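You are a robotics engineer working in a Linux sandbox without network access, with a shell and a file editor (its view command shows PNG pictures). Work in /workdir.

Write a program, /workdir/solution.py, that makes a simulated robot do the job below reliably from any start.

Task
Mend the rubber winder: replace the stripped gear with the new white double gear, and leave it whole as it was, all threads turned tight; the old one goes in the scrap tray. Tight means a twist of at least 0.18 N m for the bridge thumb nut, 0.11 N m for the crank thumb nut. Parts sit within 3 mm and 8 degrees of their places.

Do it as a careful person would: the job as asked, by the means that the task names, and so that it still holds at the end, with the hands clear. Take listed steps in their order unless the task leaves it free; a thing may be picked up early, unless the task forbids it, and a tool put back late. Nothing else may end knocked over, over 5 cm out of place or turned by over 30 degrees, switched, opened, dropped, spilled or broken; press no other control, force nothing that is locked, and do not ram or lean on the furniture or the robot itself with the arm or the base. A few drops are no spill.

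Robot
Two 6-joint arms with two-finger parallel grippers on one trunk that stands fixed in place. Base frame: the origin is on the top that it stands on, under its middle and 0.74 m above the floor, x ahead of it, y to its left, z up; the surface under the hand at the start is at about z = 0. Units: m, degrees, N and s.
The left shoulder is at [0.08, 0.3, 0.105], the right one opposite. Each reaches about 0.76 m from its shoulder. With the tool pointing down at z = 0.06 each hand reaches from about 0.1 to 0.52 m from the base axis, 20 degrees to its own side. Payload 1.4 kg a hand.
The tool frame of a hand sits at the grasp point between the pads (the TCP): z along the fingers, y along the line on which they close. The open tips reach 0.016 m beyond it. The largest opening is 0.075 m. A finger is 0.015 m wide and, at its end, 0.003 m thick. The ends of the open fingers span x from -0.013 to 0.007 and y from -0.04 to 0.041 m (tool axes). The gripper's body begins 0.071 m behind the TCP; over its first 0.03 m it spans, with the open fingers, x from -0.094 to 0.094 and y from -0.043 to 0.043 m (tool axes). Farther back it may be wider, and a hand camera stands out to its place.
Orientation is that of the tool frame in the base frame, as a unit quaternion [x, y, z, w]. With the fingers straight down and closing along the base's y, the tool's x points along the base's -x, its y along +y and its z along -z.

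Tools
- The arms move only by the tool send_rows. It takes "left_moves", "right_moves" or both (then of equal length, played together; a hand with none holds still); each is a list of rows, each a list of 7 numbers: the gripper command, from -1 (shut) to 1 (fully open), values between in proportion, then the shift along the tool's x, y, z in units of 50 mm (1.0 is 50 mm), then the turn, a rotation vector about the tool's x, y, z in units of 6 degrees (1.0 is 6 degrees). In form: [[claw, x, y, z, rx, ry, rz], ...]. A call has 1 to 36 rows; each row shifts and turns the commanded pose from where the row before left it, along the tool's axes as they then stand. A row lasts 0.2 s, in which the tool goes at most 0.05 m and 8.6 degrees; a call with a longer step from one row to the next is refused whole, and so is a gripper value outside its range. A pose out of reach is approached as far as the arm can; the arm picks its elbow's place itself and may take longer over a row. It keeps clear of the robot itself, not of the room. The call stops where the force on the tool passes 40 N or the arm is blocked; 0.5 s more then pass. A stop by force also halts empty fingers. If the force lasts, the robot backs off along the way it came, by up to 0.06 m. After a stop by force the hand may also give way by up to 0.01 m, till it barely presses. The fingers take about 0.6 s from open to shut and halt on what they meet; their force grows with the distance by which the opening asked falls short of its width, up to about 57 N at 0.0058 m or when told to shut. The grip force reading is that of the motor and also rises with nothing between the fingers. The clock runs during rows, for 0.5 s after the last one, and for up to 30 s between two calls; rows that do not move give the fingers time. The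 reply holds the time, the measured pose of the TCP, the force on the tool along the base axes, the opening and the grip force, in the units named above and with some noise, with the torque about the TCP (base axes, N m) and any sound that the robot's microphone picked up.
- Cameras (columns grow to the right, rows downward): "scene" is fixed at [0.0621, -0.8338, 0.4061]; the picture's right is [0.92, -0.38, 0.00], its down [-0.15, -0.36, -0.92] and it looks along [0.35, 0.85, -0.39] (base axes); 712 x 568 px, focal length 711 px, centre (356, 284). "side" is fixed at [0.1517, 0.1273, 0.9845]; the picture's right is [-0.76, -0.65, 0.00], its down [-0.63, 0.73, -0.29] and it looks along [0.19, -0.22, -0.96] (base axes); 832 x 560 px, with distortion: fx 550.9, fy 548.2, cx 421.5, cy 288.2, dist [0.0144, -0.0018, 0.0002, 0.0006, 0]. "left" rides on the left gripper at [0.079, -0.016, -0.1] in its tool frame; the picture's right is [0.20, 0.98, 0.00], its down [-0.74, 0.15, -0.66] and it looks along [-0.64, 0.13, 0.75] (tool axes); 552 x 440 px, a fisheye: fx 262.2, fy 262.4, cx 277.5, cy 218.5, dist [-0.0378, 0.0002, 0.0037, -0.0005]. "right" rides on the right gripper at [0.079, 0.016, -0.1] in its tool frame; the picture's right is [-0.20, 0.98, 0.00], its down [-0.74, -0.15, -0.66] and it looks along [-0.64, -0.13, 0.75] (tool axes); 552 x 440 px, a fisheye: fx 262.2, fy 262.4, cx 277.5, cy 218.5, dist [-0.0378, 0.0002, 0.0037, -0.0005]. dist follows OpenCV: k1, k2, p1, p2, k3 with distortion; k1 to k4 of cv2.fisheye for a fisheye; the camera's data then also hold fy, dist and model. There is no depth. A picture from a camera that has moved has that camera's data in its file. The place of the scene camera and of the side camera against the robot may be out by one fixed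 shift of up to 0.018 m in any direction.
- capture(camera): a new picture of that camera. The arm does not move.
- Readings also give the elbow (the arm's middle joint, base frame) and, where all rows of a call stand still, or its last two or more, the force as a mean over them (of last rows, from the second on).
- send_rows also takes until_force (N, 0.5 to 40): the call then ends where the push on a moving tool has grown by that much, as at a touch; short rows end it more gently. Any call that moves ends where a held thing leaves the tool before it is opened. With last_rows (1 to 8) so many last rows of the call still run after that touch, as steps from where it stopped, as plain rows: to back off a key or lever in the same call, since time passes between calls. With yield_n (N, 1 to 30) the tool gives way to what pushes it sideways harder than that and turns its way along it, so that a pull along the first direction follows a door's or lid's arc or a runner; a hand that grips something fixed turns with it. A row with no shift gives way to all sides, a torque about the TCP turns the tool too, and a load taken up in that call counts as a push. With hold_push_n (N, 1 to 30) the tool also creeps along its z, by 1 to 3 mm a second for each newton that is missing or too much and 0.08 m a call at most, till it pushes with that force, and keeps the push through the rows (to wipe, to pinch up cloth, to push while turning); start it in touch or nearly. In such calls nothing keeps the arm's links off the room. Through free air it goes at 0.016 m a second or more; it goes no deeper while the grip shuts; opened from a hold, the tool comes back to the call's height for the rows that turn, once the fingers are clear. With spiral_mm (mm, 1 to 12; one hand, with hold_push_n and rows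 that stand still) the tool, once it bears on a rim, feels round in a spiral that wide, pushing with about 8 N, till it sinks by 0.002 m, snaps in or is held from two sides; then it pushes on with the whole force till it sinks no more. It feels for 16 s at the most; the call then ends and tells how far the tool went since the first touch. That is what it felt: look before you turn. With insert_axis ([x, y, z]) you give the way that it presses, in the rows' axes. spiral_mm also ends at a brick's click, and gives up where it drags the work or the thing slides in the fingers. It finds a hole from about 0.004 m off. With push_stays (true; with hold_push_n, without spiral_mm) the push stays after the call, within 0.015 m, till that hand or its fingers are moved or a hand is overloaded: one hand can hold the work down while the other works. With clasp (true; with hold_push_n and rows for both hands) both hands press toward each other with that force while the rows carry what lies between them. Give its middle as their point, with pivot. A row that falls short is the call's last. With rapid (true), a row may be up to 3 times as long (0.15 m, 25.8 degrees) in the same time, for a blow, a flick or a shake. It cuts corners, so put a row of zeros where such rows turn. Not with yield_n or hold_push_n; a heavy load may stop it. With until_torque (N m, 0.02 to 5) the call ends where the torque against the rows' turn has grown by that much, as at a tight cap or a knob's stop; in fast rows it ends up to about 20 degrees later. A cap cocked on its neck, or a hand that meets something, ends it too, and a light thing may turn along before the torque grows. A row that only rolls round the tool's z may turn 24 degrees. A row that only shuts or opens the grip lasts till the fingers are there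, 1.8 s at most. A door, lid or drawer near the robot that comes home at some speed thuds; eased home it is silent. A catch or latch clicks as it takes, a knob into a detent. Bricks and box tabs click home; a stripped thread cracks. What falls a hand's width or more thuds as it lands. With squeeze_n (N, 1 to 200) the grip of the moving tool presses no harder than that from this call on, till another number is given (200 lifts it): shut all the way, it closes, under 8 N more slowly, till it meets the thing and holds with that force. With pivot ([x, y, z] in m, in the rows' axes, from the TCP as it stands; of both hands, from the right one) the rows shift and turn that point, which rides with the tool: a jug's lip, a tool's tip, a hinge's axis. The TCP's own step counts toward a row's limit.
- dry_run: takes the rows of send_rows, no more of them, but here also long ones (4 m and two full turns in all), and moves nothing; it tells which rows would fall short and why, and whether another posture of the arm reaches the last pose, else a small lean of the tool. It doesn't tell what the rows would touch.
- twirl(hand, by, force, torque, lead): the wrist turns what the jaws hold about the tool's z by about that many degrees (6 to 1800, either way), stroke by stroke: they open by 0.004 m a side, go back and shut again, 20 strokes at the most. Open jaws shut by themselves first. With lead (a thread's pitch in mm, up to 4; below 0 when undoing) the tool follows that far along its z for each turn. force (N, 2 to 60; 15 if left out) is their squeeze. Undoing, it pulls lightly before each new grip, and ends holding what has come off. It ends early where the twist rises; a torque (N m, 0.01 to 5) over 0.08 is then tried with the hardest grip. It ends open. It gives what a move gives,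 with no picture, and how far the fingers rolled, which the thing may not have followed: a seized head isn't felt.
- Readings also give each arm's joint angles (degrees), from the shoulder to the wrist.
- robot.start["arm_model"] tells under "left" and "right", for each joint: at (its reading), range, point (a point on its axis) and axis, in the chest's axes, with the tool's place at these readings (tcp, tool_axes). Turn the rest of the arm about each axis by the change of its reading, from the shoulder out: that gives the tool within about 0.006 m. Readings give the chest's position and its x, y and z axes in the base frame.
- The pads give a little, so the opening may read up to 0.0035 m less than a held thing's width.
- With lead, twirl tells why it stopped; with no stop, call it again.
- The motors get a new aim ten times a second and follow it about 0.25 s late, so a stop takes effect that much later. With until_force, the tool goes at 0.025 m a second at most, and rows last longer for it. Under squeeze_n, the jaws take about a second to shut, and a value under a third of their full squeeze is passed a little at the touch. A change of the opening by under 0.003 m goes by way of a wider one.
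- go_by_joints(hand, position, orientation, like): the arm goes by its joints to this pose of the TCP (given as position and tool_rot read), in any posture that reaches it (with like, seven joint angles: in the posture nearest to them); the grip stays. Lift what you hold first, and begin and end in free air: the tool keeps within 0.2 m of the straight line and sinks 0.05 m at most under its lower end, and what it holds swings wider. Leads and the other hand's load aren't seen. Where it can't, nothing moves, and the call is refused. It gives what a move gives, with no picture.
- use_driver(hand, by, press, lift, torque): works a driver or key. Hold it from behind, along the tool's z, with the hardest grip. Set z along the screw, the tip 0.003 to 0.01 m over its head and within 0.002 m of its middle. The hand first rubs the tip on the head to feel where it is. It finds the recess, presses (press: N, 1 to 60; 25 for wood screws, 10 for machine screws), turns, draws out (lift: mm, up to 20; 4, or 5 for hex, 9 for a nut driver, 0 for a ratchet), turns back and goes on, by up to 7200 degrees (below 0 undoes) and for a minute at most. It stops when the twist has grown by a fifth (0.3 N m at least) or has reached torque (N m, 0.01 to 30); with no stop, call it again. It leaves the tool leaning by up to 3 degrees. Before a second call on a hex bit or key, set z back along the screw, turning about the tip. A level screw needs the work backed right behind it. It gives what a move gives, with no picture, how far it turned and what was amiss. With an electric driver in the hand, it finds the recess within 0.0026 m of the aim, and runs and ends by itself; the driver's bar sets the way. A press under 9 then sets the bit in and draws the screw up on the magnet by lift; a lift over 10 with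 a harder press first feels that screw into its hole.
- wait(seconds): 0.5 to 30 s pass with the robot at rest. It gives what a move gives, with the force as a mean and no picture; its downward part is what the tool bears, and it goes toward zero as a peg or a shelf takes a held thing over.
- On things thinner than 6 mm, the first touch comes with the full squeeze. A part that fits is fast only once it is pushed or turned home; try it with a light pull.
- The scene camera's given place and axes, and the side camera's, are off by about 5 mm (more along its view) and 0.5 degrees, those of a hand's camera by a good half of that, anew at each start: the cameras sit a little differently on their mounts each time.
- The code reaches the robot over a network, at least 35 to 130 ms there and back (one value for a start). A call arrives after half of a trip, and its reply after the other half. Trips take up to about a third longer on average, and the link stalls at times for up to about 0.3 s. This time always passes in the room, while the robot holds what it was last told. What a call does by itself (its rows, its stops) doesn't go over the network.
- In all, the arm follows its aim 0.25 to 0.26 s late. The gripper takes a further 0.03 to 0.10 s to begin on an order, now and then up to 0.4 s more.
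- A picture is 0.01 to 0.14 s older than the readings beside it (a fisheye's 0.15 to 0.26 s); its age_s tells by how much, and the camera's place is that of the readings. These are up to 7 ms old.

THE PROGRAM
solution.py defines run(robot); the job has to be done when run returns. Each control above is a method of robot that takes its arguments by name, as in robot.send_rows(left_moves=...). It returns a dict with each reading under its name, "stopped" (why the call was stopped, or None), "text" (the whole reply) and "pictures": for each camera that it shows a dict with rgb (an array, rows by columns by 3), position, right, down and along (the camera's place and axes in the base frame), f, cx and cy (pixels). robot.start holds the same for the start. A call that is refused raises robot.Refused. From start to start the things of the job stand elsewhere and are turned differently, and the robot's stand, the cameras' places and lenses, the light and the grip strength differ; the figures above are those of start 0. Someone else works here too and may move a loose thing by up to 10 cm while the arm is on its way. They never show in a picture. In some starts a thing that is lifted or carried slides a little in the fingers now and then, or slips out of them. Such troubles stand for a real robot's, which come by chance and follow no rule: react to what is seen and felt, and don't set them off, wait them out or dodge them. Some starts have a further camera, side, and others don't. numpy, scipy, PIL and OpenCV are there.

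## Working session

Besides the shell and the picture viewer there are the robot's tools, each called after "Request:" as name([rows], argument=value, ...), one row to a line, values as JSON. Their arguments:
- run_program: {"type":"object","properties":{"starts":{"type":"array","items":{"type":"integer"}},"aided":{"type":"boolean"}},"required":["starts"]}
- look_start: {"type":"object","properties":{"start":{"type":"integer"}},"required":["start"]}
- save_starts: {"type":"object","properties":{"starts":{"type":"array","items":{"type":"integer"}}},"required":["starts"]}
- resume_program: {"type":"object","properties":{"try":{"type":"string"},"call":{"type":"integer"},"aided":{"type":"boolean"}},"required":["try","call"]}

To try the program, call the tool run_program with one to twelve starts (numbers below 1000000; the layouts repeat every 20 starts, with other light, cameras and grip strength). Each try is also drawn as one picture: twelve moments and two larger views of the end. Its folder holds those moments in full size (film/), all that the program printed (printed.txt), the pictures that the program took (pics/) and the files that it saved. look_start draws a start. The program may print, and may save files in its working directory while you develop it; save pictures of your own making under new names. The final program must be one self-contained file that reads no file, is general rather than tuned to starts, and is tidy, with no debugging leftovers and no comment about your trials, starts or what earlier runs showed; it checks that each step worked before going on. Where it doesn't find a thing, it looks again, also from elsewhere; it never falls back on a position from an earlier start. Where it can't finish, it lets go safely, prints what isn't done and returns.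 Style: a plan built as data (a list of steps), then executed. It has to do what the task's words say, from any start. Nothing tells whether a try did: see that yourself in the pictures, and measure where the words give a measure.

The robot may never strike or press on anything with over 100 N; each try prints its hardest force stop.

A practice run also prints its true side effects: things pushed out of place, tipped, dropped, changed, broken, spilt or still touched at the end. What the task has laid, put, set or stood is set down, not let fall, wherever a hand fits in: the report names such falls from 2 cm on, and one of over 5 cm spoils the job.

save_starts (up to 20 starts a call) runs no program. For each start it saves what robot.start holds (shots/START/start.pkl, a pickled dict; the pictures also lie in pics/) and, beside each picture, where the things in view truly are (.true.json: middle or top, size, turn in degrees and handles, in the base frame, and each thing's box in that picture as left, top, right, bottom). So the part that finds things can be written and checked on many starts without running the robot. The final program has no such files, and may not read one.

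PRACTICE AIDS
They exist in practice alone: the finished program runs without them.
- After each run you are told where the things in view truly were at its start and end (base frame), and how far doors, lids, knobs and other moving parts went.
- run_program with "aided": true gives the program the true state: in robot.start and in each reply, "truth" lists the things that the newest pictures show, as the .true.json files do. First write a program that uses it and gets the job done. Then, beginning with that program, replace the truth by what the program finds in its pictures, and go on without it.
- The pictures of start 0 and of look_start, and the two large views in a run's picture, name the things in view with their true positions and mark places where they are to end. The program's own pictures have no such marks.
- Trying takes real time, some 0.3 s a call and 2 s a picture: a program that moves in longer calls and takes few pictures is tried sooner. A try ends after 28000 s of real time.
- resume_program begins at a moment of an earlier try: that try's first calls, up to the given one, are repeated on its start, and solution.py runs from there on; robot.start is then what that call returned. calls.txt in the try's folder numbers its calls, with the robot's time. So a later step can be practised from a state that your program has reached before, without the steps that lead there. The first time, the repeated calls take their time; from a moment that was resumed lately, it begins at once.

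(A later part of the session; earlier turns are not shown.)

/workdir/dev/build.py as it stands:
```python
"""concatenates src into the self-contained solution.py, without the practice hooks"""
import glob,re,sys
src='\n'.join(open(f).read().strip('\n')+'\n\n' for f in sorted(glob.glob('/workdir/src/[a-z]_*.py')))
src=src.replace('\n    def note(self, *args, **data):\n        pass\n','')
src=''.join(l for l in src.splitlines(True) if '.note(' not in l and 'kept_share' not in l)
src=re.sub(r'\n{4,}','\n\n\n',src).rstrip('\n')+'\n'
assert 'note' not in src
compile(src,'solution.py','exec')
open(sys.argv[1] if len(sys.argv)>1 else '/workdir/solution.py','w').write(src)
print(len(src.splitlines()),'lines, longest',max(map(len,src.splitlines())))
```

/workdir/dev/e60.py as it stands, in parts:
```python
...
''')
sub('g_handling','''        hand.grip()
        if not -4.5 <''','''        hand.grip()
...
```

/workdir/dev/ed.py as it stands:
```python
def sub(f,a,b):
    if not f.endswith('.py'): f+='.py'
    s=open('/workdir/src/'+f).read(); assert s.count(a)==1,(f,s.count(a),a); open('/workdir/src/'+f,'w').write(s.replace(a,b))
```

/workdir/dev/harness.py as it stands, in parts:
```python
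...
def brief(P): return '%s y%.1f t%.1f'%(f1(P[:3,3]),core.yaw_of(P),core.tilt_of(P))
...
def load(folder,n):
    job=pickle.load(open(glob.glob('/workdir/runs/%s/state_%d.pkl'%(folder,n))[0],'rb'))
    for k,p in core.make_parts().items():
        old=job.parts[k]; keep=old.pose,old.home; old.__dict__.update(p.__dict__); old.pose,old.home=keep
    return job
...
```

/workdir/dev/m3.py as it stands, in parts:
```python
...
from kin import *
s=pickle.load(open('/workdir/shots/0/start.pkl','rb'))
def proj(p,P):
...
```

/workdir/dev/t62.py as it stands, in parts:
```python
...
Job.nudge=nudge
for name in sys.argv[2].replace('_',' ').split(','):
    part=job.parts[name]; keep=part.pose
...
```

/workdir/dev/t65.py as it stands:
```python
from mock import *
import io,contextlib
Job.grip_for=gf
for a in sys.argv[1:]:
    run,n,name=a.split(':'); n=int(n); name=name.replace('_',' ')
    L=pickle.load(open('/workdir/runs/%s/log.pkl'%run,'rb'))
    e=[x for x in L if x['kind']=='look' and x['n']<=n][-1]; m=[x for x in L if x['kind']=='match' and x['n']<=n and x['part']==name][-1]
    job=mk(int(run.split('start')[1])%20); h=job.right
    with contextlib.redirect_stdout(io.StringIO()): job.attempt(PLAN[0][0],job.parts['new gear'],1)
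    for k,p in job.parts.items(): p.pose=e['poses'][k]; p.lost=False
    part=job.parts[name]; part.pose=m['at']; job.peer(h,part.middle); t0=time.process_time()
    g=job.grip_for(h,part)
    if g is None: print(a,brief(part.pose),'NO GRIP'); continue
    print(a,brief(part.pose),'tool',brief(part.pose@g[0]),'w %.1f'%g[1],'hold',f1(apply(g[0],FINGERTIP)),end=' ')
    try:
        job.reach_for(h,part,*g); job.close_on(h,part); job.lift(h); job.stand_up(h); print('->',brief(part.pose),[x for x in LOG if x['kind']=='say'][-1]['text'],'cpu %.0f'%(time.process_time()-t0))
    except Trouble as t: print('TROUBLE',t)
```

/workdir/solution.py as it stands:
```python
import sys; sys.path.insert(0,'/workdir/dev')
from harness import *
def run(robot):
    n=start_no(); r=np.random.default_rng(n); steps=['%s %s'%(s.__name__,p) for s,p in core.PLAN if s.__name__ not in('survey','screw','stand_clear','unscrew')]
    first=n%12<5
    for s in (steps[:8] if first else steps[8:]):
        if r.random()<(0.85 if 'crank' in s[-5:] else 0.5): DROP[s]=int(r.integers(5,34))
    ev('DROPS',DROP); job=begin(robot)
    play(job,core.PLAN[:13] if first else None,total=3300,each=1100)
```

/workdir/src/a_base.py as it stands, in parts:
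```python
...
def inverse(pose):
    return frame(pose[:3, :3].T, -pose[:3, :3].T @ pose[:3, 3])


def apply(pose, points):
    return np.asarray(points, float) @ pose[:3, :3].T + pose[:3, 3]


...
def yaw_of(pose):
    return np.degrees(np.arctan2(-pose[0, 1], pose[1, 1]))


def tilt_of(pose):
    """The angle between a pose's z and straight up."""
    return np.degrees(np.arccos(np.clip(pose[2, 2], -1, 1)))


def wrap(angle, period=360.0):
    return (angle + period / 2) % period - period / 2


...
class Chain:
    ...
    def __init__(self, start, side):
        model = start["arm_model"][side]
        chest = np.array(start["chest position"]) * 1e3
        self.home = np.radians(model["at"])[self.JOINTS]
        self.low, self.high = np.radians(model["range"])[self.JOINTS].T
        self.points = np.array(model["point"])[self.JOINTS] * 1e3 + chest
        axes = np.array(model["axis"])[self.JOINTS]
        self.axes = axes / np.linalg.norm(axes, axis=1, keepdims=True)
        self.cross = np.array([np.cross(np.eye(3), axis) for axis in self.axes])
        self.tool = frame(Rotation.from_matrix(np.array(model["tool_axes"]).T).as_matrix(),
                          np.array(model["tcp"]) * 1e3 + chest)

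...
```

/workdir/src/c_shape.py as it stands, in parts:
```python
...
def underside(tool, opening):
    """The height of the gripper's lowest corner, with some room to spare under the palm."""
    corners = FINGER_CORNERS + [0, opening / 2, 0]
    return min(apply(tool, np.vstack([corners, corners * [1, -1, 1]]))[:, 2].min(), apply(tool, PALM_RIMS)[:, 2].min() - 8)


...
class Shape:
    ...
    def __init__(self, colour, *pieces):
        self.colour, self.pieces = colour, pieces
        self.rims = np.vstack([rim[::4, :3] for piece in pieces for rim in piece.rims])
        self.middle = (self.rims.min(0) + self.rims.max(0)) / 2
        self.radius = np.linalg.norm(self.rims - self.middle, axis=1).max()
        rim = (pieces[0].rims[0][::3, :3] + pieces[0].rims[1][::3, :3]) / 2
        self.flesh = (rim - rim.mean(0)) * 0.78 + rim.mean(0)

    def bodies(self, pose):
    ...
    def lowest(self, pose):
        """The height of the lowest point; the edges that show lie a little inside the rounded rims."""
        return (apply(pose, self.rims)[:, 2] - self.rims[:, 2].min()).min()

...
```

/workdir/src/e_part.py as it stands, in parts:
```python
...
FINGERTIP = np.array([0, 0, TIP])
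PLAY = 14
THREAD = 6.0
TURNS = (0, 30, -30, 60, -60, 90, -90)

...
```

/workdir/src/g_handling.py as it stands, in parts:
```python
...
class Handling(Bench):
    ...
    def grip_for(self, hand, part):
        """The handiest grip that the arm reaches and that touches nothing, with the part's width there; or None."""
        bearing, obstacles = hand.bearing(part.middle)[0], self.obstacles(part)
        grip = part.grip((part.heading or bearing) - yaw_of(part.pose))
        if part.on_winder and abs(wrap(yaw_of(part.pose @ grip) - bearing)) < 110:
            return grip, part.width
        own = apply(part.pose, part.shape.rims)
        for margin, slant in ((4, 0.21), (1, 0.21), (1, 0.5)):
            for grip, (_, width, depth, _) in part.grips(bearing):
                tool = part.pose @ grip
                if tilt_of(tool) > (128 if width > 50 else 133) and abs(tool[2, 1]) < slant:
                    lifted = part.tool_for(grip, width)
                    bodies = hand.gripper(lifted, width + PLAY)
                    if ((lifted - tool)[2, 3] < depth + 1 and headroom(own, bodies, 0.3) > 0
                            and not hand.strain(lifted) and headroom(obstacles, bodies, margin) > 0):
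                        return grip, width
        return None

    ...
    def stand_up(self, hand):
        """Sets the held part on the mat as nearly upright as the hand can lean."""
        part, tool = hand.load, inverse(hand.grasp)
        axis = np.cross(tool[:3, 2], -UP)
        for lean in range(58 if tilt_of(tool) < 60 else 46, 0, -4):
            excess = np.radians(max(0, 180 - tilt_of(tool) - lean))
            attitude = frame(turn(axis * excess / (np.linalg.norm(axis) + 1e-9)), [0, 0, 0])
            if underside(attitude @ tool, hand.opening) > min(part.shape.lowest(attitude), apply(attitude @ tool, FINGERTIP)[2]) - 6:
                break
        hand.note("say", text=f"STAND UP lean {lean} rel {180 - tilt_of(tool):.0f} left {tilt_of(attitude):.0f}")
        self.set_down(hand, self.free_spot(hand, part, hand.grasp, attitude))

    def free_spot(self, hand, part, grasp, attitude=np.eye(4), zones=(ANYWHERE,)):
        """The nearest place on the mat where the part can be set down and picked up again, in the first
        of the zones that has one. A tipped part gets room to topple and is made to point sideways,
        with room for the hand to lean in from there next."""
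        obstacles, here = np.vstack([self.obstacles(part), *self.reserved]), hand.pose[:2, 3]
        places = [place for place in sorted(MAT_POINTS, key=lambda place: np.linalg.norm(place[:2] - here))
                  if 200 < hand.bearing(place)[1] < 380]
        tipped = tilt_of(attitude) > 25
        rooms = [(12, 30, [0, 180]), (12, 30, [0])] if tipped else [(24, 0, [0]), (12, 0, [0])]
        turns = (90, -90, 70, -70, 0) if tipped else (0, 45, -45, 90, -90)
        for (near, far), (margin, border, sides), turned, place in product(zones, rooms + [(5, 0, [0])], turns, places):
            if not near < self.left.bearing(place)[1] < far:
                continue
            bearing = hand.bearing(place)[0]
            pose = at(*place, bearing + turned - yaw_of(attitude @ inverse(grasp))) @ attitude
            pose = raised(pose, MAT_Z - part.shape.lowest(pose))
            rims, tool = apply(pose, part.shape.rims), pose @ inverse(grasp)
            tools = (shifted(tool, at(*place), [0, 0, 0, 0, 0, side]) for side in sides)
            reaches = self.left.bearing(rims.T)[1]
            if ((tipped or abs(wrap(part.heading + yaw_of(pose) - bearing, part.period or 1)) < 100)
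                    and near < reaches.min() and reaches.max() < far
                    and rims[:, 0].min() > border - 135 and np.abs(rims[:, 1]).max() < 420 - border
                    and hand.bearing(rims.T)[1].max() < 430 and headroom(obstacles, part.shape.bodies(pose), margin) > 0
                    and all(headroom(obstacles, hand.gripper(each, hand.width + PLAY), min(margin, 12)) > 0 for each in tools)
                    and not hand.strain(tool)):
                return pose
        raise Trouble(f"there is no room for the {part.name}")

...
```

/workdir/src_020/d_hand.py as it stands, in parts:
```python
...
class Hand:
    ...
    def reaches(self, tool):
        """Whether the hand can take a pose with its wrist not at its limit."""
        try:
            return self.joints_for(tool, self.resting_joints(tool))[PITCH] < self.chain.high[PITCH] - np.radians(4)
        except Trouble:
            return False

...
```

```bash
cd /workdir/dev; cat > e61.py <<'EOF'
from ed import sub
sub('c_shape','''        self.flesh = (rim - rim.mean(0)) * 0.78 + rim.mean(0)
''','''        self.flesh, self.core = ((rim - rim.mean(0)) * share + rim.mean(0) for share in (0.78, 0.6))
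''')
sub('g_handling','''        own = apply(part.pose, part.shape.rims)
''','''        own = apply(part.pose, np.vstack([part.shape.rims, part.shape.flesh, part.shape.core]))
''')
sub('g_handling','''        """Sets the held part on the mat as nearly upright as the hand can lean."""
        part, tool = hand.load, inverse(hand.grasp)
        axis = np.cross(tool[:3, 2], -UP)
''','''        """Sets the held part on the mat as nearly upright as the hand can lean. A gear that lay upside down
        has to be turned well past its edge, though the hand then cannot bring it quite down."""
        part, tool = hand.load, inverse(hand.grasp)
        axis, spare = np.cross(tool[:3, 2], -UP), 23 if tilt_of(tool) < 60 and hand.width > WIDE else 3
''')
sub('g_handling','''            if underside(attitude @ tool, hand.opening) > min(part.shape.lowest(attitude), apply(attitude @ tool, FINGERTIP)[2]) - 6:
''','''            lowest = min(part.shape.lowest(attitude), apply(attitude @ tool, FINGERTIP)[2])
            if underside(attitude @ tool, hand.opening) > lowest - spare:
''')
sub('g_handling','width > 50','width > WIDE')
sub('e_part','PLAY = 14\n','PLAY = 14\nWIDE = 50\n')
sub('g_handling','(90, -90, 70, -70, 0) if','(90, -90, 70, -70, 0, 45, -45) if')
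EOF
python e61.py; python t65.py 028_start76:{311,348,377}:old_gear 2>&1 | cut -c1-250; (TR=5 UPTO=12 OMP_NUM_THREADS=1 timeout 170 python t62.py 7 new_gear,drive_gear,spacer,crank_nut 8 "(-130,170),(-330,100)" > o1.txt 2>&1 &) ; TR=9 UPTO=15 OMP_NUM_THREADS=1 timeout 170 python t62.py 7 bridge 20 "(-130,170),(-330,100)" | cut -c1-200; OMP_NUM_THREADS=1 python mock.py 4 19 | cut -c1-200; cat o1.txt | cut -c1-200; cat > unused.py <<'EOF'
import ast,re,collections
src=open('/workdir/solution.py').read(); T=ast.parse(src)
cnt=collections.Counter(re.findall(r'[A-Za-z_]\w*',src))
for n in ast.walk(T):
    names=[]
    if isinstance(n,(ast.FunctionDef,ast.ClassDef)): names=[n.name]
    elif isinstance(n,ast.alias): names=[n.asname or n.name]
    elif isinstance(n,ast.Attribute) and isinstance(n.ctx,ast.Store): names=[n.attr]
    elif isinstance(n,ast.Name) and isinstance(n.ctx,ast.Store): names=[n.id]
    for x in names:
        if cnt[x]<2: print('once',x)
for f in ast.walk(T):
    if isinstance(f,ast.FunctionDef):
        st={n.id for n in ast.walk(f) if isinstance(n,ast.Name) and isinstance(n.ctx,ast.Store)}|{a.arg for a in f.args.args}
        ld={n.id for n in ast.walk(f) if isinstance(n,ast.Name) and isinstance(n.ctx,ast.Load)}
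        for x in st-ld-{'_','self'}: print('unused',f.name,x)
import builtins,symtable
G=set(dir(builtins))|{s.get_name() for s in symtable.symtable(src,'s','exec').get_symbols() if s.is_assigned() or s.is_imported() or s.is_namespace()}
def walk(t):
    for s in t.get_symbols():
        if s.is_global() and s.get_name() not in G: print('undefined',t.get_name(),s.get_name())
    for c in t.get_children(): walk(c)
walk(symtable.symtable(src,'s','exec'))
EOF
python build.py; python unused.py
```

```text
028_start76:311:old_gear [-87.1 57.2 28.7] y-64.3 t179.8 tool [-94.7 55.1 31.3] y15.7 t130.2 w 63.0 hold [-0.7 3.8 7.2] -> [-80.1 109.4 57.9] y-159.9 t72.8 STAND UP lean 58 rel 130 left 72 cpu 9
028_start76:348:old_gear [-110.1 52.5 28.7] y-13.6 t179.7 tool [-117.7 50.2 31.4] y16.4 t130.3 w 63.0 hold [-3.3 1.9 7.2] -> [-80.1 109.4 57.8] y147.8 t72.8 STAND UP lean 58 rel 130 left 72 cpu 9
028_start76:377:old_gear [-88.8 -400.2 28.5] y-36.0 t179.8 tool [-93.2 -393.7 31.1] y-56.0 t130.0 w 63.0 hold [-3.6 -1.3 7.2] -> [-80.1 109.4 57.9] y132.0 t72.8 STAND UP lean 58 rel 130 left 72 cpu 10
7 bridge [54.1 -311.5] d393 t111 FAIL there is no room for the bridge stand_up>stand_up>free_spot 0  cpu 5
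7 bridge [42.1 -183.3] d341 t108 FAIL there is no room for the bridge stand_up>stand_up>free_spot [149.5 -327.8 25.8] y-162.7 t172.0 [-25.61  51.41  52.23  82.17  95.51 137.33] from [-24.  20.  90.  7
   NEAR park_on_peg crank 62 [10.8 -30.3 150.4] y90.2 t158.4 body 0 [ -2.89 -30.57 132.  ] 0.6
   grip new gear rel yaw -30 lean 0 usual True
   grip right nut rel yaw -30 lean 0 usual True
   grip crank rel yaw 34 lean 17 usual True
4 [-245. -130.] t 1233 calls 537 cpu 18 new gear(-108,-87,y-133) crank nut(109,-70,y-13) left nut(139,-141,y-42) right nut(39,-138,y-1) bridge(88,-140,y-92) spacer(-121,28,y-18) drive gear(19,-220,y-3
   grip crank rel yaw 32 lean 17 usual True
   grip old gear rel yaw -30 lean 8 usual True
19 [-295. -230.] t 1225 calls 543 cpu 16 new gear(-75,-178,y-19) crank nut(39,-170,y-24) left nut(89,-253,y-49) right nut(-11,-247,y19) bridge(38,-250,y-93) spacer(-121,-71,y-28) drive gear(-92,-299,y
1893 lines, longest 134
once ELBOW
unused squeezed opening
```

```bash
cd /workdir/dev; python - <<'EOF'
from ed import sub
sub('g_handling','''            if ((tipped or abs(wrap(part.heading + yaw_of(pose) - bearing, part.period or 1)) < 100)
                    and near < reaches.min() and reaches.max() < far
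''','''            handy = abs(wrap(part.heading + yaw_of(pose) - bearing, part.period or 1)) < 100
            if ((handy or tipped or margin < 12) and near < reaches.min() and reaches.max() < far
''')
EOF
(OMP_NUM_THREADS=1 python mock.py 0 15 > o1.txt 2>&1 &); TR=9 UPTO=15 OMP_NUM_THREADS=1 timeout 170 python t62.py 7 bridge 20 "(-130,170),(-330,100)" | cut -c1-200; sleep 5; cut -c1-100 o1.txt; python build.py; python unused.py; cd ..; rm -rf src_029; cp -r src src_029; cp solution.py sol_029.py; python -c "import solution"
```

```text
7 bridge [54.1 -311.5] d393 t111 FAIL there is no room for the bridge stand_up>stand_up>free_spot 0  cpu 5
7 bridge [148.6 -328.1] d486 t0 up0 t0 up0 t0 up0 t0 up0 t0 up0 t0 up0 FAIL the bridge cannot be taken up  [-30.2 -339.8 25.8] y141.6 t172.0 [ -38.42   15.75  108.73   63.52   90.   -180.01] from [ -3
7 bridge [42.1 -183.3] d341 t108 FAIL there is no room for the bridge stand_up>stand_up>free_spot [-30.2 -339.8 25.8] y141.6 t172.0 [ -38.42   15.75  108.73   63.52   90.   -180.01] from [ -38.   20. 
   grip bridge rel yaw 45 lean 8 usual True
   grip crank rel yaw 39 lean 17 usual True
   grip old gear rel yaw 41 lean 8 usual True
0 [-295. -130.] t 1214 calls 535 cpu 16 new gear(-82,-235,y-99) crank nut(79,-130,y-19) left nut(75,
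   grip crank rel yaw 27 lean 17 usual True
15 [-245. -230.] t 1245 calls 549 cpu 16 new gear(2,-249,y-78) crank nut(99,-100,y-19) left nut(25,-
1893 lines, longest 134
once ELBOW
unused squeezed opening
```

```bash
cd /workdir/dev; python - <<'EOF'
from ed import sub
sub('g_handling','(handy or tipped or margin < 12)','(handy or tipped)')
EOF
cat > t66.py <<'EOF'
import sys,re
src=open('t62.py').read().replace("for name in sys.argv[2]","""fs=Job.free_spot
def free_spot(job,hand,part,grasp,attitude=np.eye(4),**k):
    try: return fs(job,hand,part,grasp,attitude,**k)
    except Trouble:
        t=attitude@inverse(grasp); sys.stderr.write('att %s tool %s z %s pose %s w %.1f\\n'%(brief(attitude),brief(t),t[:3,2],brief(part.pose),hand.width)); raise
Job.free_spot=free_spot
for name in sys.argv[2]""")
exec(src)
EOF
TR=9 UPTO=15 OMP_NUM_THREADS=1 timeout 170 python t66.py 7 bridge 20 "(-130,170),(-330,100)" 2>&1| cut -c1-200
```

```text
att [0.0 0.0 0.0] y0.7 t22.9 tool [-3.4 -0.7 6.5] y94.1 t134.0 z [ 0.71  0.11 -0.69] pose [57.7 -308.6 46.9] y-140.8 t68.7 w 17.7
7 bridge [54.1 -311.5] d393 t111 FAIL there is no room for the bridge stand_up>stand_up>free_spot>free_spot 0  cpu 5
att [0.0 0.0 0.0] y0.8 t26.0 tool [-3.3 -0.6 6.5] y94.6 t134.0 z [ 0.71  0.11 -0.69] pose [46.6 -184.1 47.2] y169.5 t71.7 w 16.0
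7 bridge [42.1 -183.3] d341 t108 FAIL there is no room for the bridge stand_up>stand_up>free_spot>free_spot [149.5 -327.8 25.8] y-162.7 t172.0 [-25.61  51.41  52.23  82.17  95.51 137.33] from [-24.  2
```

```bash
cd /workdir/dev; python - <<'EOF'
import pickle
print(pickle.load(open('/workdir/shots/0/start.pkl','rb'))['arm_model']['right']['range'])
from ed import sub
sub('g_handling','''            lowest = min(part.shape.lowest(attitude), apply(attitude @ tool, FINGERTIP)[2])
            if underside(attitude @ tool, hand.opening) > lowest - spare:
''','''            leaning = attitude @ tool
            lowest = min(part.shape.lowest(attitude), apply(leaning, FINGERTIP)[2])
            if underside(leaning, hand.opening) > lowest - spare and abs(leaning[2, 1]) < 0.6:
''')
EOF
(TR=9 UPTO=8 OMP_NUM_THREADS=1 timeout 100 python t66.py 1 bridge 20 "(-130,170),(-330,100)" > o1.txt 2>&1 &); TR=9 UPTO=15 OMP_NUM_THREADS=1 timeout 100 python t66.py 7 bridge 20 "(-130,170),(-330,100)" 2>&1| cut -c1-200; cut -c1-200 o1.txt; python mock.py 9 | cut -c1-80;  python build.py; python unused.py; cd ..; rm -rf src_029; cp -r src src_029; cp solution.py sol_029.py; python -c "import solution"
```

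```text
[[-148.0, 173.0], [-88.0, 118.0], [0.0, 0.0], [2.0, 175.0], [-88.0, 88.0], [2.0, 178.0], [-118.0, 118.0]]
   grip crank rel yaw 44 lean 17 usual True
9 [-295.  -80.] t 1232 calls 532 cpu 18 new gear(-29,-157,y159) crank nut(69,-14
1894 lines, longest 134
once ELBOW
unused squeezed opening
```

Request:
run_program(starts=[200,201,202,204,205,209,210,211,213,215,218,219])

```text
start 200: the program ran to its end; ended at 1418 s after 656 calls; force stops 0; side effects: none; picture: runs/029_start200/film.png
truly, at the start (base frame, m): pinion middle [0.355, -0.12, 0.068], turned -90.0 degrees; white double gear middle [0.273, -0.405, 0.019], turned 171.0 degrees; drive gear middle [0.355, -0.2, 0.082], turned -90.0 degrees; gear bridge middle [0.355, -0.171, 0.086], turned -90.0 degrees; crank middle [0.355, -0.174, 0.115], turned -90.0 degrees; bridge thumb nut middle [0.355, -0.094, 0.096], turned -90.0 degrees; bridge thumb nut middle [0.355, -0.248, 0.096], turned -90.0 degrees; crank thumb nut middle [0.355, -0.2, 0.123], turned -90.0 degrees; stripped gear middle [0.355, -0.16, 0.063], turned -90.0 degrees; scrap tray top [0.325, 0.16, 0.013], turned -90.0 degrees; winder frame middle [0.355, -0.17, 0.071], turned -90.0 degrees; winder board middle [0.395, -0.17, 0.014], turned -90.0 degrees; scrap tray middle [0.325, 0.16, 0.022], turned -90.0 degrees; winder leaflet middle [0.685, -0.17, 0.133], turned -90.0 degrees; ring weight middle [0.335, -0.71, 0.01], turned -90.0 degrees; ring weight middle [0.27, -0.71, 0.01], turned -90.0 degrees
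truly, at the end (base frame, m): pinion middle [0.355, -0.12, 0.068], turned -91.0 degrees; white double gear middle [0.355, -0.16, 0.063], turned -89.0 degrees; drive gear middle [0.355, -0.2, 0.082], turned -89.0 degrees; gear bridge middle [0.355, -0.171, 0.086], turned -90.0 degrees; crank middle [0.355, -0.174, 0.115], turned -89.0 degrees; bridge thumb nut middle [0.355, -0.094, 0.096], turned -56.0 degrees; bridge thumb nut middle [0.355, -0.248, 0.096], turned 67.0 degrees; crank thumb nut middle [0.355, -0.2, 0.123], turned 45.0 degrees; stripped gear middle [0.326, 0.159, 0.023], turned -119.0 degrees; scrap tray top [0.325, 0.16, 0.013], turned -90.0 degrees; scrap tray middle [0.325, 0.16, 0.022], turned -90.0 degrees; winder frame middle [0.355, -0.17, 0.071], turned -90.0 degrees; winder board middle [0.395, -0.17, 0.014], turned -90.0 degrees; ring weight middle [0.27, -0.71, 0.01], turned -90.0 degrees; ring weight middle [0.335, -0.71, 0.01], turned -90.0 degrees; bare wing panel middle [0.139, -0.695, 0.014], turned 90.0 degrees
Trouble: the right arm halted: stopped in row 14 (right hand): the held thing left the tool; the commanded pose is now the measured one.
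The winder is mended, and the stripped gear is in the scrap tray.

start 201: the program ran to its end; ended at 1587 s after 748 calls; force stops 0; side effects: none; picture: runs/029_start201/film.png
truly, at the start (base frame, m): pinion middle [0.355, -0.02, 0.068], turned -90.0 degrees; white double gear middle [0.328, -0.324, 0.019], turned -54.0 degrees; drive gear middle [0.355, -0.1, 0.082], turned -90.0 degrees; gear bridge middle [0.355, -0.071, 0.086], turned -90.0 degrees; crank middle [0.355, -0.074, 0.115], turned -90.0 degrees; bridge thumb nut middle [0.355, 0.006, 0.096], turned -90.0 degrees; bridge thumb nut middle [0.355, -0.148, 0.096], turned -90.0 degrees; crank thumb nut middle [0.355, -0.1, 0.123], turned -90.0 degrees; stripped gear middle [0.355, -0.06, 0.063], turned -90.0 degrees; scrap tray top [0.325, 0.26, 0.013], turned -90.0 degrees; scrap tray middle [0.325, 0.26, 0.022], turned -90.0 degrees; winder frame middle [0.355, -0.07, 0.071], turned -90.0 degrees; winder board middle [0.395, -0.07, 0.014], turned -90.0 degrees; ring weight middle [0.335, -0.61, 0.01], turned -90.0 degrees; ring weight middle [0.27, -0.61, 0.01], turned -90.0 degrees; winder leaflet middle [0.685, -0.07, 0.133], turned -90.0 degrees
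truly, at the end (base frame, m): pinion middle [0.355, -0.02, 0.068], turned -90.0 degrees; white double gear middle [0.355, -0.06, 0.063], turned 20.0 degrees; drive gear middle [0.355, -0.1, 0.082], turned -91.0 degrees; gear bridge middle [0.355, -0.071, 0.086], turned -90.0 degrees; crank middle [0.355, -0.074, 0.115], turned -91.0 degrees; bridge thumb nut middle [0.355, 0.006, 0.096], turned -25.0 degrees; bridge thumb nut middle [0.355, -0.148, 0.096], turned 48.0 degrees; crank thumb nut middle [0.355, -0.1, 0.123], turned -30.0 degrees; stripped gear middle [0.323, 0.259, 0.023], turned -27.0 degrees; scrap tray top [0.325, 0.26, 0.013], turned -90.0 degrees; scrap tray middle [0.325, 0.26, 0.022], turned -90.0 degrees; ring weight middle [0.27, -0.61, 0.01], turned -90.0 degrees; ring weight middle [0.335, -0.61, 0.01], turned -90.0 degrees; bare wing panel middle [0.139, -0.595, 0.014], turned 90.0 degrees; ring weight middle [0.27, -0.675, 0.01], turned -90.0 degrees; ring weight middle [0.335, -0.675, 0.01], turned -90.0 degrees
Trouble: the crank does not sit in its place.
The winder is mended, and the stripped gear is in the scrap tray.

start 202: the program ran to its end; ended at 1621 s after 773 calls; force stops 0; side effects: none; picture: runs/029_start202/film.png
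truly, at the start (base frame, m): pinion middle [0.305, -0.12, 0.068], turned -90.0 degrees; white double gear middle [0.303, -0.381, 0.019], turned -56.0 degrees; drive gear middle [0.305, -0.2, 0.082], turned -90.0 degrees; gear bridge middle [0.305, -0.171, 0.086], turned -90.0 degrees; crank middle [0.305, -0.174, 0.115], turned -90.0 degrees; bridge thumb nut middle [0.305, -0.094, 0.096], turned -90.0 degrees; bridge thumb nut middle [0.305, -0.248, 0.096], turned -90.0 degrees; crank thumb nut middle [0.305, -0.2, 0.123], turned -90.0 degrees; stripped gear middle [0.305, -0.16, 0.063], turned -90.0 degrees; scrap tray top [0.275, 0.16, 0.013], turned -90.0 degrees; winder board middle [0.345, -0.17, 0.014], turned -90.0 degrees; winder frame middle [0.305, -0.17, 0.071], turned -90.0 degrees; scrap tray middle [0.275, 0.16, 0.022], turned -90.0 degrees; winder leaflet middle [0.635, -0.17, 0.133], turned -90.0 degrees; ring weight middle [0.285, -0.71, 0.01], turned -90.0 degrees
truly, at the end (base frame, m): pinion middle [0.305, -0.12, 0.068], turned -90.0 degrees; white double gear middle [0.305, -0.16, 0.063], turned 18.0 degrees; drive gear middle [0.305, -0.2, 0.082], turned -90.0 degrees; gear bridge middle [0.305, -0.171, 0.086], turned -90.0 degrees; crank middle [0.305, -0.174, 0.115], turned -90.0 degrees; bridge thumb nut middle [0.305, -0.094, 0.096], turned 0.0 degrees; bridge thumb nut middle [0.305, -0.248, 0.096], turned 104.0 degrees; crank thumb nut middle [0.305, -0.2, 0.123], turned 50.0 degrees; stripped gear middle [0.273, 0.16, 0.023], turned -52.0 degrees; scrap tray top [0.275, 0.16, 0.013], turned -90.0 degrees; winder frame middle [0.305, -0.17, 0.071], turned -90.0 degrees; scrap tray middle [0.275, 0.16, 0.022], turned -90.0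 degrees; winder board middle [0.345, -0.17, 0.014], turned -90.0 degrees; ring weight middle [0.285, -0.71, 0.01], turned -90.0 degrees; ring weight middle [0.22, -0.71, 0.01], turned -90.0 degrees; bare wing panel middle [0.089, -0.695, 0.014], turned 90.0 degrees
Trouble: the drive gear does not go onto its pin.
Trouble: the drive gear does not go onto its pin.
Trouble: the drive gear does not go onto its pin.
Trouble: the bridge has slipped out.
Trouble: the right arm halted: stopped in row 11 (right hand): the held thing left the tool; the commanded pose is now the measured one.
The winder is mended, and the stripped gear is in the scrap tray.

start 204: the program ran to its end; ended at 1460 s after 684 calls; force stops 0; side effects: none; picture: runs/029_start204/film.png
truly, at the start (base frame, m): pinion middle [0.305, -0.12, 0.068], turned -90.0 degrees; white double gear middle [0.197, -0.257, 0.019], turned 137.0 degrees; drive gear middle [0.305, -0.2, 0.082], turned -90.0 degrees; gear bridge middle [0.305, -0.171, 0.086], turned -90.0 degrees; crank middle [0.305, -0.174, 0.115], turned -90.0 degrees; bridge thumb nut middle [0.305, -0.094, 0.096], turned -90.0 degrees; bridge thumb nut middle [0.305, -0.248, 0.096], turned -90.0 degrees; crank thumb nut middle [0.305, -0.2, 0.123], turned -90.0 degrees; stripped gear middle [0.305, -0.16, 0.063], turned -90.0 degrees; scrap tray top [0.275, 0.16, 0.013], turned -90.0 degrees; winder board middle [0.345, -0.17, 0.014], turned -90.0 degrees; winder frame middle [0.305, -0.17, 0.071], turned -90.0 degrees; scrap tray middle [0.275, 0.16, 0.022], turned -90.0 degrees; winder leaflet middle [0.635, -0.17, 0.133], turned -90.0 degrees; ring weight middle [0.285, -0.71, 0.01], turned -90.0 degrees
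truly, at the end (base frame, m): pinion middle [0.304, -0.12, 0.068], turned -90.0 degrees; white double gear middle [0.304, -0.16, 0.063], turned 127.0 degrees; drive gear middle [0.304, -0.2, 0.082], turned -90.0 degrees; gear bridge middle [0.304, -0.172, 0.086], turned -90.0 degrees; crank middle [0.304, -0.174, 0.115], turned -90.0 degrees; bridge thumb nut middle [0.304, -0.094, 0.096], turned 15.0 degrees; bridge thumb nut middle [0.304, -0.248, 0.096], turned 42.0 degrees; crank thumb nut middle [0.304, -0.2, 0.123], turned 43.0 degrees; stripped gear middle [0.275, 0.158, 0.023], turned -87.0 degrees; scrap tray top [0.275, 0.16, 0.013], turned -90.0 degrees; winder frame middle [0.304, -0.17, 0.071], turned -90.0 degrees; winder board middle [0.345, -0.17, 0.014], turned -90.0 degrees; scrap tray middle [0.275, 0.16, 0.022], turned -90.0 degrees; ring weight middle [0.285, -0.71, 0.01], turned -90.0 degrees; ring weight middle [0.22, -0.71, 0.01], turned -90.0 degrees; winder leaflet middle [0.635, -0.17, 0.133], turned -90.0 degrees
Trouble: the drive gear does not go onto its pin.
Trouble: the old gear is not where it was.
The winder is mended, and the stripped gear is in the scrap tray.

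start 205: the program ran to its end; ended at 1374 s after 651 calls; force stops 0; side effects: none; picture: runs/029_start205/film.png
truly, at the start (base frame, m): pinion middle [0.355, -0.12, 0.068], turned -90.0 degrees; white double gear middle [0.249, -0.399, 0.019], turned -125.0 degrees; drive gear middle [0.355, -0.2, 0.082], turned -90.0 degrees; gear bridge middle [0.355, -0.171, 0.086], turned -90.0 degrees; crank middle [0.355, -0.174, 0.115], turned -90.0 degrees; bridge thumb nut middle [0.355, -0.094, 0.096], turned -90.0 degrees; bridge thumb nut middle [0.355, -0.248, 0.096], turned -90.0 degrees; crank thumb nut middle [0.355, -0.2, 0.123], turned -90.0 degrees; stripped gear middle [0.355, -0.16, 0.063], turned -90.0 degrees; scrap tray top [0.325, 0.16, 0.013], turned -90.0 degrees; winder frame middle [0.355, -0.17, 0.071], turned -90.0 degrees; winder board middle [0.395, -0.17, 0.014], turned -90.0 degrees; scrap tray middle [0.325, 0.16, 0.022], turned -90.0 degrees; winder leaflet middle [0.685, -0.17, 0.133], turned -90.0 degrees; ring weight middle [0.335, -0.71, 0.01], turned -90.0 degrees; ring weight middle [0.27, -0.71, 0.01], turned -90.0 degrees
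truly, at the end (base frame, m): pinion middle [0.355, -0.12, 0.068], turned -90.0 degrees; white double gear middle [0.355, -0.16, 0.063], turned -18.0 degrees; drive gear middle [0.355, -0.2, 0.082], turned -89.0 degrees; gear bridge middle [0.355, -0.171, 0.086], turned -90.0 degrees; crank middle [0.354, -0.174, 0.115], turned -89.0 degrees; bridge thumb nut middle [0.355, -0.094, 0.096], turned 39.0 degrees; bridge thumb nut middle [0.355, -0.248, 0.096], turned 74.0 degrees; crank thumb nut middle [0.355, -0.2, 0.123], turned 72.0 degrees; stripped gear middle [0.323, 0.16, 0.023], turned -117.0 degrees; scrap tray top [0.325, 0.16, 0.013], turned -90.0 degrees; winder frame middle [0.355, -0.17, 0.071], turned -90.0 degrees; scrap tray middle [0.325, 0.16, 0.022], turned -90.0 degrees; winder board middle [0.395, -0.17, 0.014], turned -90.0 degrees; ring weight middle [0.335, -0.71, 0.01], turned -90.0 degrees; ring weight middle [0.27, -0.71, 0.01], turned -90.0 degrees; bare wing panel middle [0.139, -0.695, 0.014], turned 90.0 degrees
The winder is mended, and the stripped gear is in the scrap tray.

start 209: the program ran to its end; ended at 1461 s after 677 calls; force stops 0; side effects: none; picture: runs/029_start209/film.png
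truly, at the start (base frame, m): pinion middle [0.355, -0.17, 0.068], turned -90.0 degrees; white double gear middle [0.326, -0.377, 0.019], turned 69.0 degrees; drive gear middle [0.355, -0.25, 0.082], turned -90.0 degrees; spacer collar middle [0.355, -0.21, 0.078], turned -90.0 degrees; gear bridge middle [0.355, -0.221, 0.086], turned -90.0 degrees; crank middle [0.355, -0.224, 0.115], turned -90.0 degrees; bridge thumb nut middle [0.355, -0.144, 0.096], turned -90.0 degrees; bridge thumb nut middle [0.355, -0.298, 0.096], turned -90.0 degrees; crank thumb nut middle [0.355, -0.25, 0.123], turned -90.0 degrees; stripped gear middle [0.355, -0.21, 0.063], turned -90.0 degrees; scrap tray top [0.325, 0.11, 0.013], turned -90.0 degrees; winder frame middle [0.355, -0.22, 0.071], turned -90.0 degrees; winder board middle [0.395, -0.22, 0.014], turned -90.0 degrees; scrap tray middle [0.325, 0.11, 0.022], turned -90.0 degrees; winder leaflet middle [0.685, -0.22, 0.133], turned -90.0 degrees
truly, at the end (base frame, m): pinion middle [0.355, -0.169, 0.068], turned -150.0 degrees; white double gear middle [0.355, -0.21, 0.063], turned 180.0 degrees; drive gear middle [0.355, -0.25, 0.082], turned -94.0 degrees; spacer collar middle [0.355, -0.21, 0.078], turned -90.0 degrees; gear bridge middle [0.355, -0.221, 0.086], turned -90.0 degrees; crank middle [0.357, -0.224, 0.115], turned -94.0 degrees; bridge thumb nut middle [0.355, -0.144, 0.096], turned 10.0 degrees; bridge thumb nut middle [0.355, -0.298, 0.096], turned 26.0 degrees; crank thumb nut middle [0.355, -0.25, 0.123], turned 44.0 degrees; stripped gear middle [0.326, 0.108, 0.023], turned -90.0 degrees; scrap tray top [0.325, 0.11, 0.013], turned -90.0 degrees; winder frame middle [0.355, -0.22, 0.071],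 turned -90.0 degrees; winder board middle [0.395, -0.22, 0.014], turned -90.0 degrees; scrap tray middle [0.325, 0.11, 0.022], turned -90.0 degrees; ring weight middle [0.335, -0.76, 0.01], turned -90.0 degrees; ring weight middle [0.27, -0.76, 0.01], turned -90.0 degrees
Trouble: the bridge does not go onto its pin.
The winder is mended, and the stripped gear is in the scrap tray.

start 210: the program ran to its end; ended at 1551 s after 728 calls; force stops 0; side effects: none; picture: runs/029_start210/film.png
truly, at the start (base frame, m): pinion middle [0.305, -0.12, 0.068], turned -90.0 degrees; white double gear middle [0.318, -0.362, 0.019], turned 99.0 degrees; drive gear middle [0.305, -0.2, 0.082], turned -90.0 degrees; gear bridge middle [0.305, -0.171, 0.086], turned -90.0 degrees; crank middle [0.305, -0.174, 0.115], turned -90.0 degrees; bridge thumb nut middle [0.305, -0.094, 0.096], turned -90.0 degrees; bridge thumb nut middle [0.305, -0.248, 0.096], turned -90.0 degrees; crank thumb nut middle [0.305, -0.2, 0.123], turned -90.0 degrees; stripped gear middle [0.305, -0.16, 0.063], turned -90.0 degrees; scrap tray top [0.275, 0.16, 0.013], turned -90.0 degrees; winder board middle [0.345, -0.17, 0.014], turned -90.0 degrees; winder frame middle [0.305, -0.17, 0.071], turned -90.0 degrees; scrap tray middle [0.275, 0.16, 0.022], turned -90.0 degrees; winder leaflet middle [0.635, -0.17, 0.133], turned -90.0 degrees; ring weight middle [0.285, -0.71, 0.01], turned -90.0 degrees
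truly, at the end (base frame, m): pinion middle [0.305, -0.12, 0.068], turned -90.0 degrees; white double gear middle [0.305, -0.16, 0.063], turned -160.0 degrees; drive gear middle [0.304, -0.2, 0.082], turned -92.0 degrees; gear bridge middle [0.305, -0.171, 0.086], turned -90.0 degrees; crank middle [0.305, -0.174, 0.115], turned -92.0 degrees; bridge thumb nut middle [0.305, -0.094, 0.096], turned 10.0 degrees; bridge thumb nut middle [0.304, -0.248, 0.096], turned 73.0 degrees; crank thumb nut middle [0.305, -0.2, 0.123], turned 48.0 degrees; stripped gear middle [0.274, 0.159, 0.023], turned -50.0 degrees; scrap tray top [0.275, 0.16, 0.013], turned -90.0 degrees; winder frame middle [0.305, -0.17, 0.071], turned -90.0 degrees; scrap tray middle [0.275, 0.16, 0.022], turned -90.0 degrees; winder board middle [0.345, -0.17, 0.014], turned -90.0 degrees; ring weight middle [0.285, -0.71, 0.01], turned -90.0 degrees; ring weight middle [0.22, -0.71, 0.01], turned -90.0 degrees; winder leaflet middle [0.635, -0.17, 0.133], turned -90.0 degrees
Trouble: the crank does not sit in its place.
The winder is mended, and the stripped gear is in the scrap tray.

start 211: the program ran to its end; ended at 1411 s after 673 calls; force stops 0; side effects: none; picture: runs/029_start211/film.png
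truly, at the start (base frame, m): pinion middle [0.355, -0.17, 0.068], turned -90.0 degrees; white double gear middle [0.324, -0.479, 0.019], turned -117.0 degrees; drive gear middle [0.355, -0.25, 0.082], turned -90.0 degrees; gear bridge middle [0.355, -0.221, 0.086], turned -90.0 degrees; crank middle [0.355, -0.224, 0.115], turned -90.0 degrees; bridge thumb nut middle [0.355, -0.144, 0.096], turned -90.0 degrees; bridge thumb nut middle [0.355, -0.298, 0.096], turned -90.0 degrees; crank thumb nut middle [0.355, -0.25, 0.123], turned -90.0 degrees; stripped gear middle [0.355, -0.21, 0.063], turned -90.0 degrees; scrap tray top [0.325, 0.11, 0.013], turned -90.0 degrees; winder frame middle [0.355, -0.22, 0.071], turned -90.0 degrees; winder board middle [0.395, -0.22, 0.014], turned -90.0 degrees; scrap tray middle [0.325, 0.11, 0.022], turned -90.0 degrees; winder leaflet middle [0.685, -0.22, 0.133], turned -90.0 degrees
truly, at the end (base frame, m): pinion middle [0.355, -0.17, 0.068], turned -90.0 degrees; white double gear middle [0.355, -0.21, 0.063], turned -17.0 degrees; drive gear middle [0.355, -0.25, 0.082], turned -89.0 degrees; gear bridge middle [0.355, -0.222, 0.086], turned -90.0 degrees; crank middle [0.354, -0.224, 0.115], turned -89.0 degrees; bridge thumb nut middle [0.355, -0.144, 0.096], turned 44.0 degrees; bridge thumb nut middle [0.355, -0.298, 0.096], turned 42.0 degrees; crank thumb nut middle [0.355, -0.25, 0.123], turned 23.0 degrees; stripped gear middle [0.326, 0.107, 0.023], turned -91.0 degrees; scrap tray top [0.325, 0.11, 0.013], turned -90.0 degrees; winder frame middle [0.355, -0.22, 0.071], turned -90.0 degrees; winder board middle [0.395, -0.22, 0.014], turned -90.0 degrees; scrap tray middle [0.325, 0.11, 0.022], turned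 -90.0 degrees; winder leaflet middle [0.685, -0.22, 0.133], turned -90.0 degrees; ring weight middle [0.335, -0.76, 0.01], turned -90.0 degrees; ring weight middle [0.27, -0.76, 0.01], turned -90.0 degrees
The winder is mended, and the stripped gear is in the scrap tray.

start 213: the program ran to its end; ended at 1391 s after 650 calls; force stops 0; side effects: none; picture: runs/029_start213/film.png
truly, at the start (base frame, m): pinion middle [0.355, -0.12, 0.068], turned -90.0 degrees; white double gear middle [0.226, -0.324, 0.019], turned 76.0 degrees; drive gear middle [0.355, -0.2, 0.082], turned -90.0 degrees; gear bridge middle [0.355, -0.171, 0.086], turned -90.0 degrees; crank middle [0.355, -0.174, 0.115], turned -90.0 degrees; bridge thumb nut middle [0.355, -0.094, 0.096], turned -90.0 degrees; bridge thumb nut middle [0.355, -0.248, 0.096], turned -90.0 degrees; crank thumb nut middle [0.355, -0.2, 0.123], turned -90.0 degrees; stripped gear middle [0.355, -0.16, 0.063], turned -90.0 degrees; scrap tray top [0.325, 0.16, 0.013], turned -90.0 degrees; winder frame middle [0.355, -0.17, 0.071], turned -90.0 degrees; winder board middle [0.395, -0.17, 0.014], turned -90.0 degrees; scrap tray middle [0.325, 0.16, 0.022], turned -90.0 degrees; winder leaflet middle [0.687, -0.143, 0.133], turned -89.0 degrees; ring weight middle [0.335, -0.71, 0.01], turned -90.0 degrees
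truly, at the end (base frame, m): pinion middle [0.354, -0.12, 0.068], turned -90.0 degrees; white double gear middle [0.355, -0.16, 0.063], turned -161.0 degrees; drive gear middle [0.354, -0.2, 0.082], turned -91.0 degrees; gear bridge middle [0.355, -0.171, 0.086], turned -90.0 degrees; crank middle [0.355, -0.174, 0.115], turned -91.0 degrees; bridge thumb nut middle [0.355, -0.094, 0.096], turned 96.0 degrees; bridge thumb nut middle [0.354, -0.248, 0.096], turned 122.0 degrees; crank thumb nut middle [0.354, -0.2, 0.123], turned 133.0 degrees; stripped gear middle [0.327, 0.16, 0.023], turned -118.0 degrees; scrap tray top [0.325, 0.16, 0.013], turned -90.0 degrees; winder frame middle [0.354, -0.17, 0.071], turned -90.0 degrees; scrap tray middle [0.325, 0.16, 0.022], turned -90.0 degrees; winder board middle [0.395, -0.17, 0.014], turned -90.0 degrees; ring weight middle [0.335, -0.71, 0.01], turned -90.0 degrees; ring weight middle [0.27, -0.71, 0.01], turned -90.0 degrees; bare wing panel middle [0.139, -0.695, 0.014], turned 90.0 degrees
The winder is mended, and the stripped gear is in the scrap tray.

start 215: the program ran to its end; ended at 1535 s after 727 calls; force stops 0; side effects: none; picture: runs/029_start215/film.png
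truly, at the start (base frame, m): pinion middle [0.305, -0.02, 0.068], turned -90.0 degrees; white double gear middle [0.307, -0.319, 0.019], turned -168.0 degrees; drive gear middle [0.305, -0.1, 0.082], turned -90.0 degrees; gear bridge middle [0.305, -0.071, 0.086], turned -90.0 degrees; crank middle [0.305, -0.074, 0.115], turned -90.0 degrees; bridge thumb nut middle [0.305, 0.006, 0.096], turned -90.0 degrees; bridge thumb nut middle [0.305, -0.148, 0.096], turned -90.0 degrees; crank thumb nut middle [0.305, -0.1, 0.123], turned -90.0 degrees; stripped gear middle [0.305, -0.06, 0.063], turned -90.0 degrees; scrap tray top [0.275, 0.26, 0.013], turned -90.0 degrees; scrap tray middle [0.275, 0.26, 0.022], turned -90.0 degrees; winder board middle [0.345, -0.07, 0.014], turned -90.0 degrees; winder frame middle [0.305, -0.07, 0.071], turned -90.0 degrees; winder leaflet middle [0.635, -0.07, 0.133], turned -90.0 degrees; ring weight middle [0.285, -0.61, 0.01], turned -90.0 degrees; ring weight middle [0.22, -0.61, 0.01], turned -90.0 degrees
truly, at the end (base frame, m): pinion middle [0.305, -0.02, 0.068], turned -90.0 degrees; white double gear middle [0.305, -0.06, 0.063], turned -88.0 degrees; drive gear middle [0.305, -0.1, 0.082], turned -92.0 degrees; gear bridge middle [0.305, -0.071, 0.086], turned -90.0 degrees; crank middle [0.306, -0.074, 0.115], turned -92.0 degrees; bridge thumb nut middle [0.305, 0.006, 0.096], turned 85.0 degrees; bridge thumb nut middle [0.305, -0.148, 0.096], turned -46.0 degrees; crank thumb nut middle [0.305, -0.1, 0.123], turned 19.0 degrees; stripped gear middle [0.273, 0.258, 0.023], turned -28.0 degrees; scrap tray top [0.275, 0.26, 0.013], turned -90.0 degrees; scrap tray middle [0.275, 0.26, 0.022], turned -90.0 degrees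; ring weight middle [0.285, -0.61, 0.01], turned -90.0 degrees; ring weight middle [0.22, -0.61, 0.01], turned -90.0 degrees; ring weight middle [0.285, -0.675, 0.01], turned -90.0 degrees; ring weight middle [0.22, -0.675, 0.01], turned -90.0 degrees; bare wing panel middle [0.089, -0.595, 0.014], turned 90.0 degrees
Trouble: the right nut has slipped out.
Trouble: the spacer does not sit in its place.
Trouble: the bridge does not go onto its pin.
The winder is mended, and the stripped gear is in the scrap tray.

start 218: the program ran to its end; ended at 1380 s after 662 calls; force stops 0; side effects: none; picture: runs/029_start218/film.png
truly, at the start (base frame, m): pinion middle [0.355, -0.12, 0.068], turned -90.0 degrees; white double gear middle [0.242, -0.216, 0.019], turned -95.0 degrees; drive gear middle [0.355, -0.2, 0.082], turned -90.0 degrees; gear bridge middle [0.355, -0.171, 0.086], turned -90.0 degrees; crank middle [0.355, -0.174, 0.115], turned -90.0 degrees; bridge thumb nut middle [0.355, -0.094, 0.096], turned -90.0 degrees; bridge thumb nut middle [0.355, -0.248, 0.096], turned -90.0 degrees; crank thumb nut middle [0.355, -0.2, 0.123], turned -90.0 degrees; stripped gear middle [0.355, -0.16, 0.063], turned -90.0 degrees; scrap tray top [0.325, 0.16, 0.013], turned -90.0 degrees; winder frame middle [0.355, -0.17, 0.071], turned -90.0 degrees; winder board middle [0.395, -0.17, 0.014], turned -90.0 degrees; scrap tray middle [0.325, 0.16, 0.022], turned -90.0 degrees; winder leaflet middle [0.685, -0.17, 0.133], turned -90.0 degrees; ring weight middle [0.335, -0.71, 0.01], turned -90.0 degrees; ring weight middle [0.27, -0.71, 0.01], turned -90.0 degrees
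truly, at the end (base frame, m): pinion middle [0.355, -0.12, 0.068], turned -90.0 degrees; white double gear middle [0.355, -0.16, 0.063], turned -54.0 degrees; drive gear middle [0.355, -0.2, 0.082], turned -91.0 degrees; gear bridge middle [0.355, -0.171, 0.086], turned -90.0 degrees; crank middle [0.355, -0.174, 0.115], turned -91.0 degrees; bridge thumb nut middle [0.355, -0.094, 0.096], turned 64.0 degrees; bridge thumb nut middle [0.355, -0.248, 0.096], turned 84.0 degrees; crank thumb nut middle [0.355, -0.2, 0.123], turned 43.0 degrees; stripped gear middle [0.326, 0.159, 0.023], turned -117.0 degrees; scrap tray top [0.325, 0.16, 0.013], turned -90.0 degrees; winder frame middle [0.355, -0.17, 0.071], turned -90.0 degrees; scrap tray middle [0.325, 0.16, 0.022], turned -90.0 degrees; winder board middle [0.395, -0.17, 0.014], turned -90.0 degrees; ring weight middle [0.335, -0.71, 0.01], turned -90.0 degrees; ring weight middle [0.27, -0.71, 0.01], turned -90.0 degrees; bare wing panel middle [0.139, -0.695, 0.014], turned 90.0 degrees
The winder is mended, and the stripped gear is in the scrap tray.

start 219: the program ran to its end; ended at 1335 s after 655 calls; force stops 0; side effects: none; picture: runs/029_start219/film.png
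truly, at the start (base frame, m): pinion middle [0.355, -0.02, 0.068], turned -90.0 degrees; white double gear middle [0.28, -0.248, 0.019], turned -109.0 degrees; drive gear middle [0.355, -0.1, 0.082], turned -90.0 degrees; gear bridge middle [0.355, -0.071, 0.086], turned -90.0 degrees; crank middle [0.355, -0.074, 0.115], turned -90.0 degrees; bridge thumb nut middle [0.355, 0.006, 0.096], turned -90.0 degrees; bridge thumb nut middle [0.355, -0.148, 0.096], turned -90.0 degrees; crank thumb nut middle [0.355, -0.1, 0.123], turned -90.0 degrees; stripped gear middle [0.355, -0.06, 0.063], turned -90.0 degrees; scrap tray top [0.325, 0.26, 0.013], turned -90.0 degrees; scrap tray middle [0.325, 0.26, 0.022], turned -90.0 degrees; winder frame middle [0.355, -0.07, 0.071], turned -90.0 degrees; winder board middle [0.395, -0.07, 0.014], turned -90.0 degrees; ring weight middle [0.335, -0.61, 0.01], turned -90.0 degrees; winder leaflet middle [0.685, -0.07, 0.133], turned -90.0 degrees; ring weight middle [0.27, -0.61, 0.01], turned -90.0 degrees
truly, at the end (base frame, m): pinion middle [0.355, -0.02, 0.068], turned -90.0 degrees; white double gear middle [0.355, -0.06, 0.063], turned -54.0 degrees; drive gear middle [0.355, -0.1, 0.082], turned -91.0 degrees; gear bridge middle [0.355, -0.071, 0.086], turned -90.0 degrees; crank middle [0.355, -0.074, 0.115], turned -91.0 degrees; bridge thumb nut middle [0.355, 0.006, 0.096], turned 18.0 degrees; bridge thumb nut middle [0.355, -0.148, 0.096], turned 52.0 degrees; crank thumb nut middle [0.355, -0.1, 0.123], turned 60.0 degrees; stripped gear middle [0.323, 0.259, 0.023], turned -26.0 degrees; scrap tray top [0.325, 0.26, 0.013], turned -90.0 degrees; scrap tray middle [0.325, 0.26, 0.022], turned -90.0 degrees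; ring weight middle [0.27, -0.61, 0.01], turned -90.0 degrees; ring weight middle [0.335, -0.61, 0.01], turned -90.0 degrees; bare wing panel middle [0.139, -0.595, 0.014], turned 90.0 degrees; ring weight middle [0.27, -0.675, 0.01], turned -90.0 degrees; ring weight middle [0.335, -0.675, 0.01], turned -90.0 degrees
The winder is mended, and the stripped gear is in the scrap tray.
```

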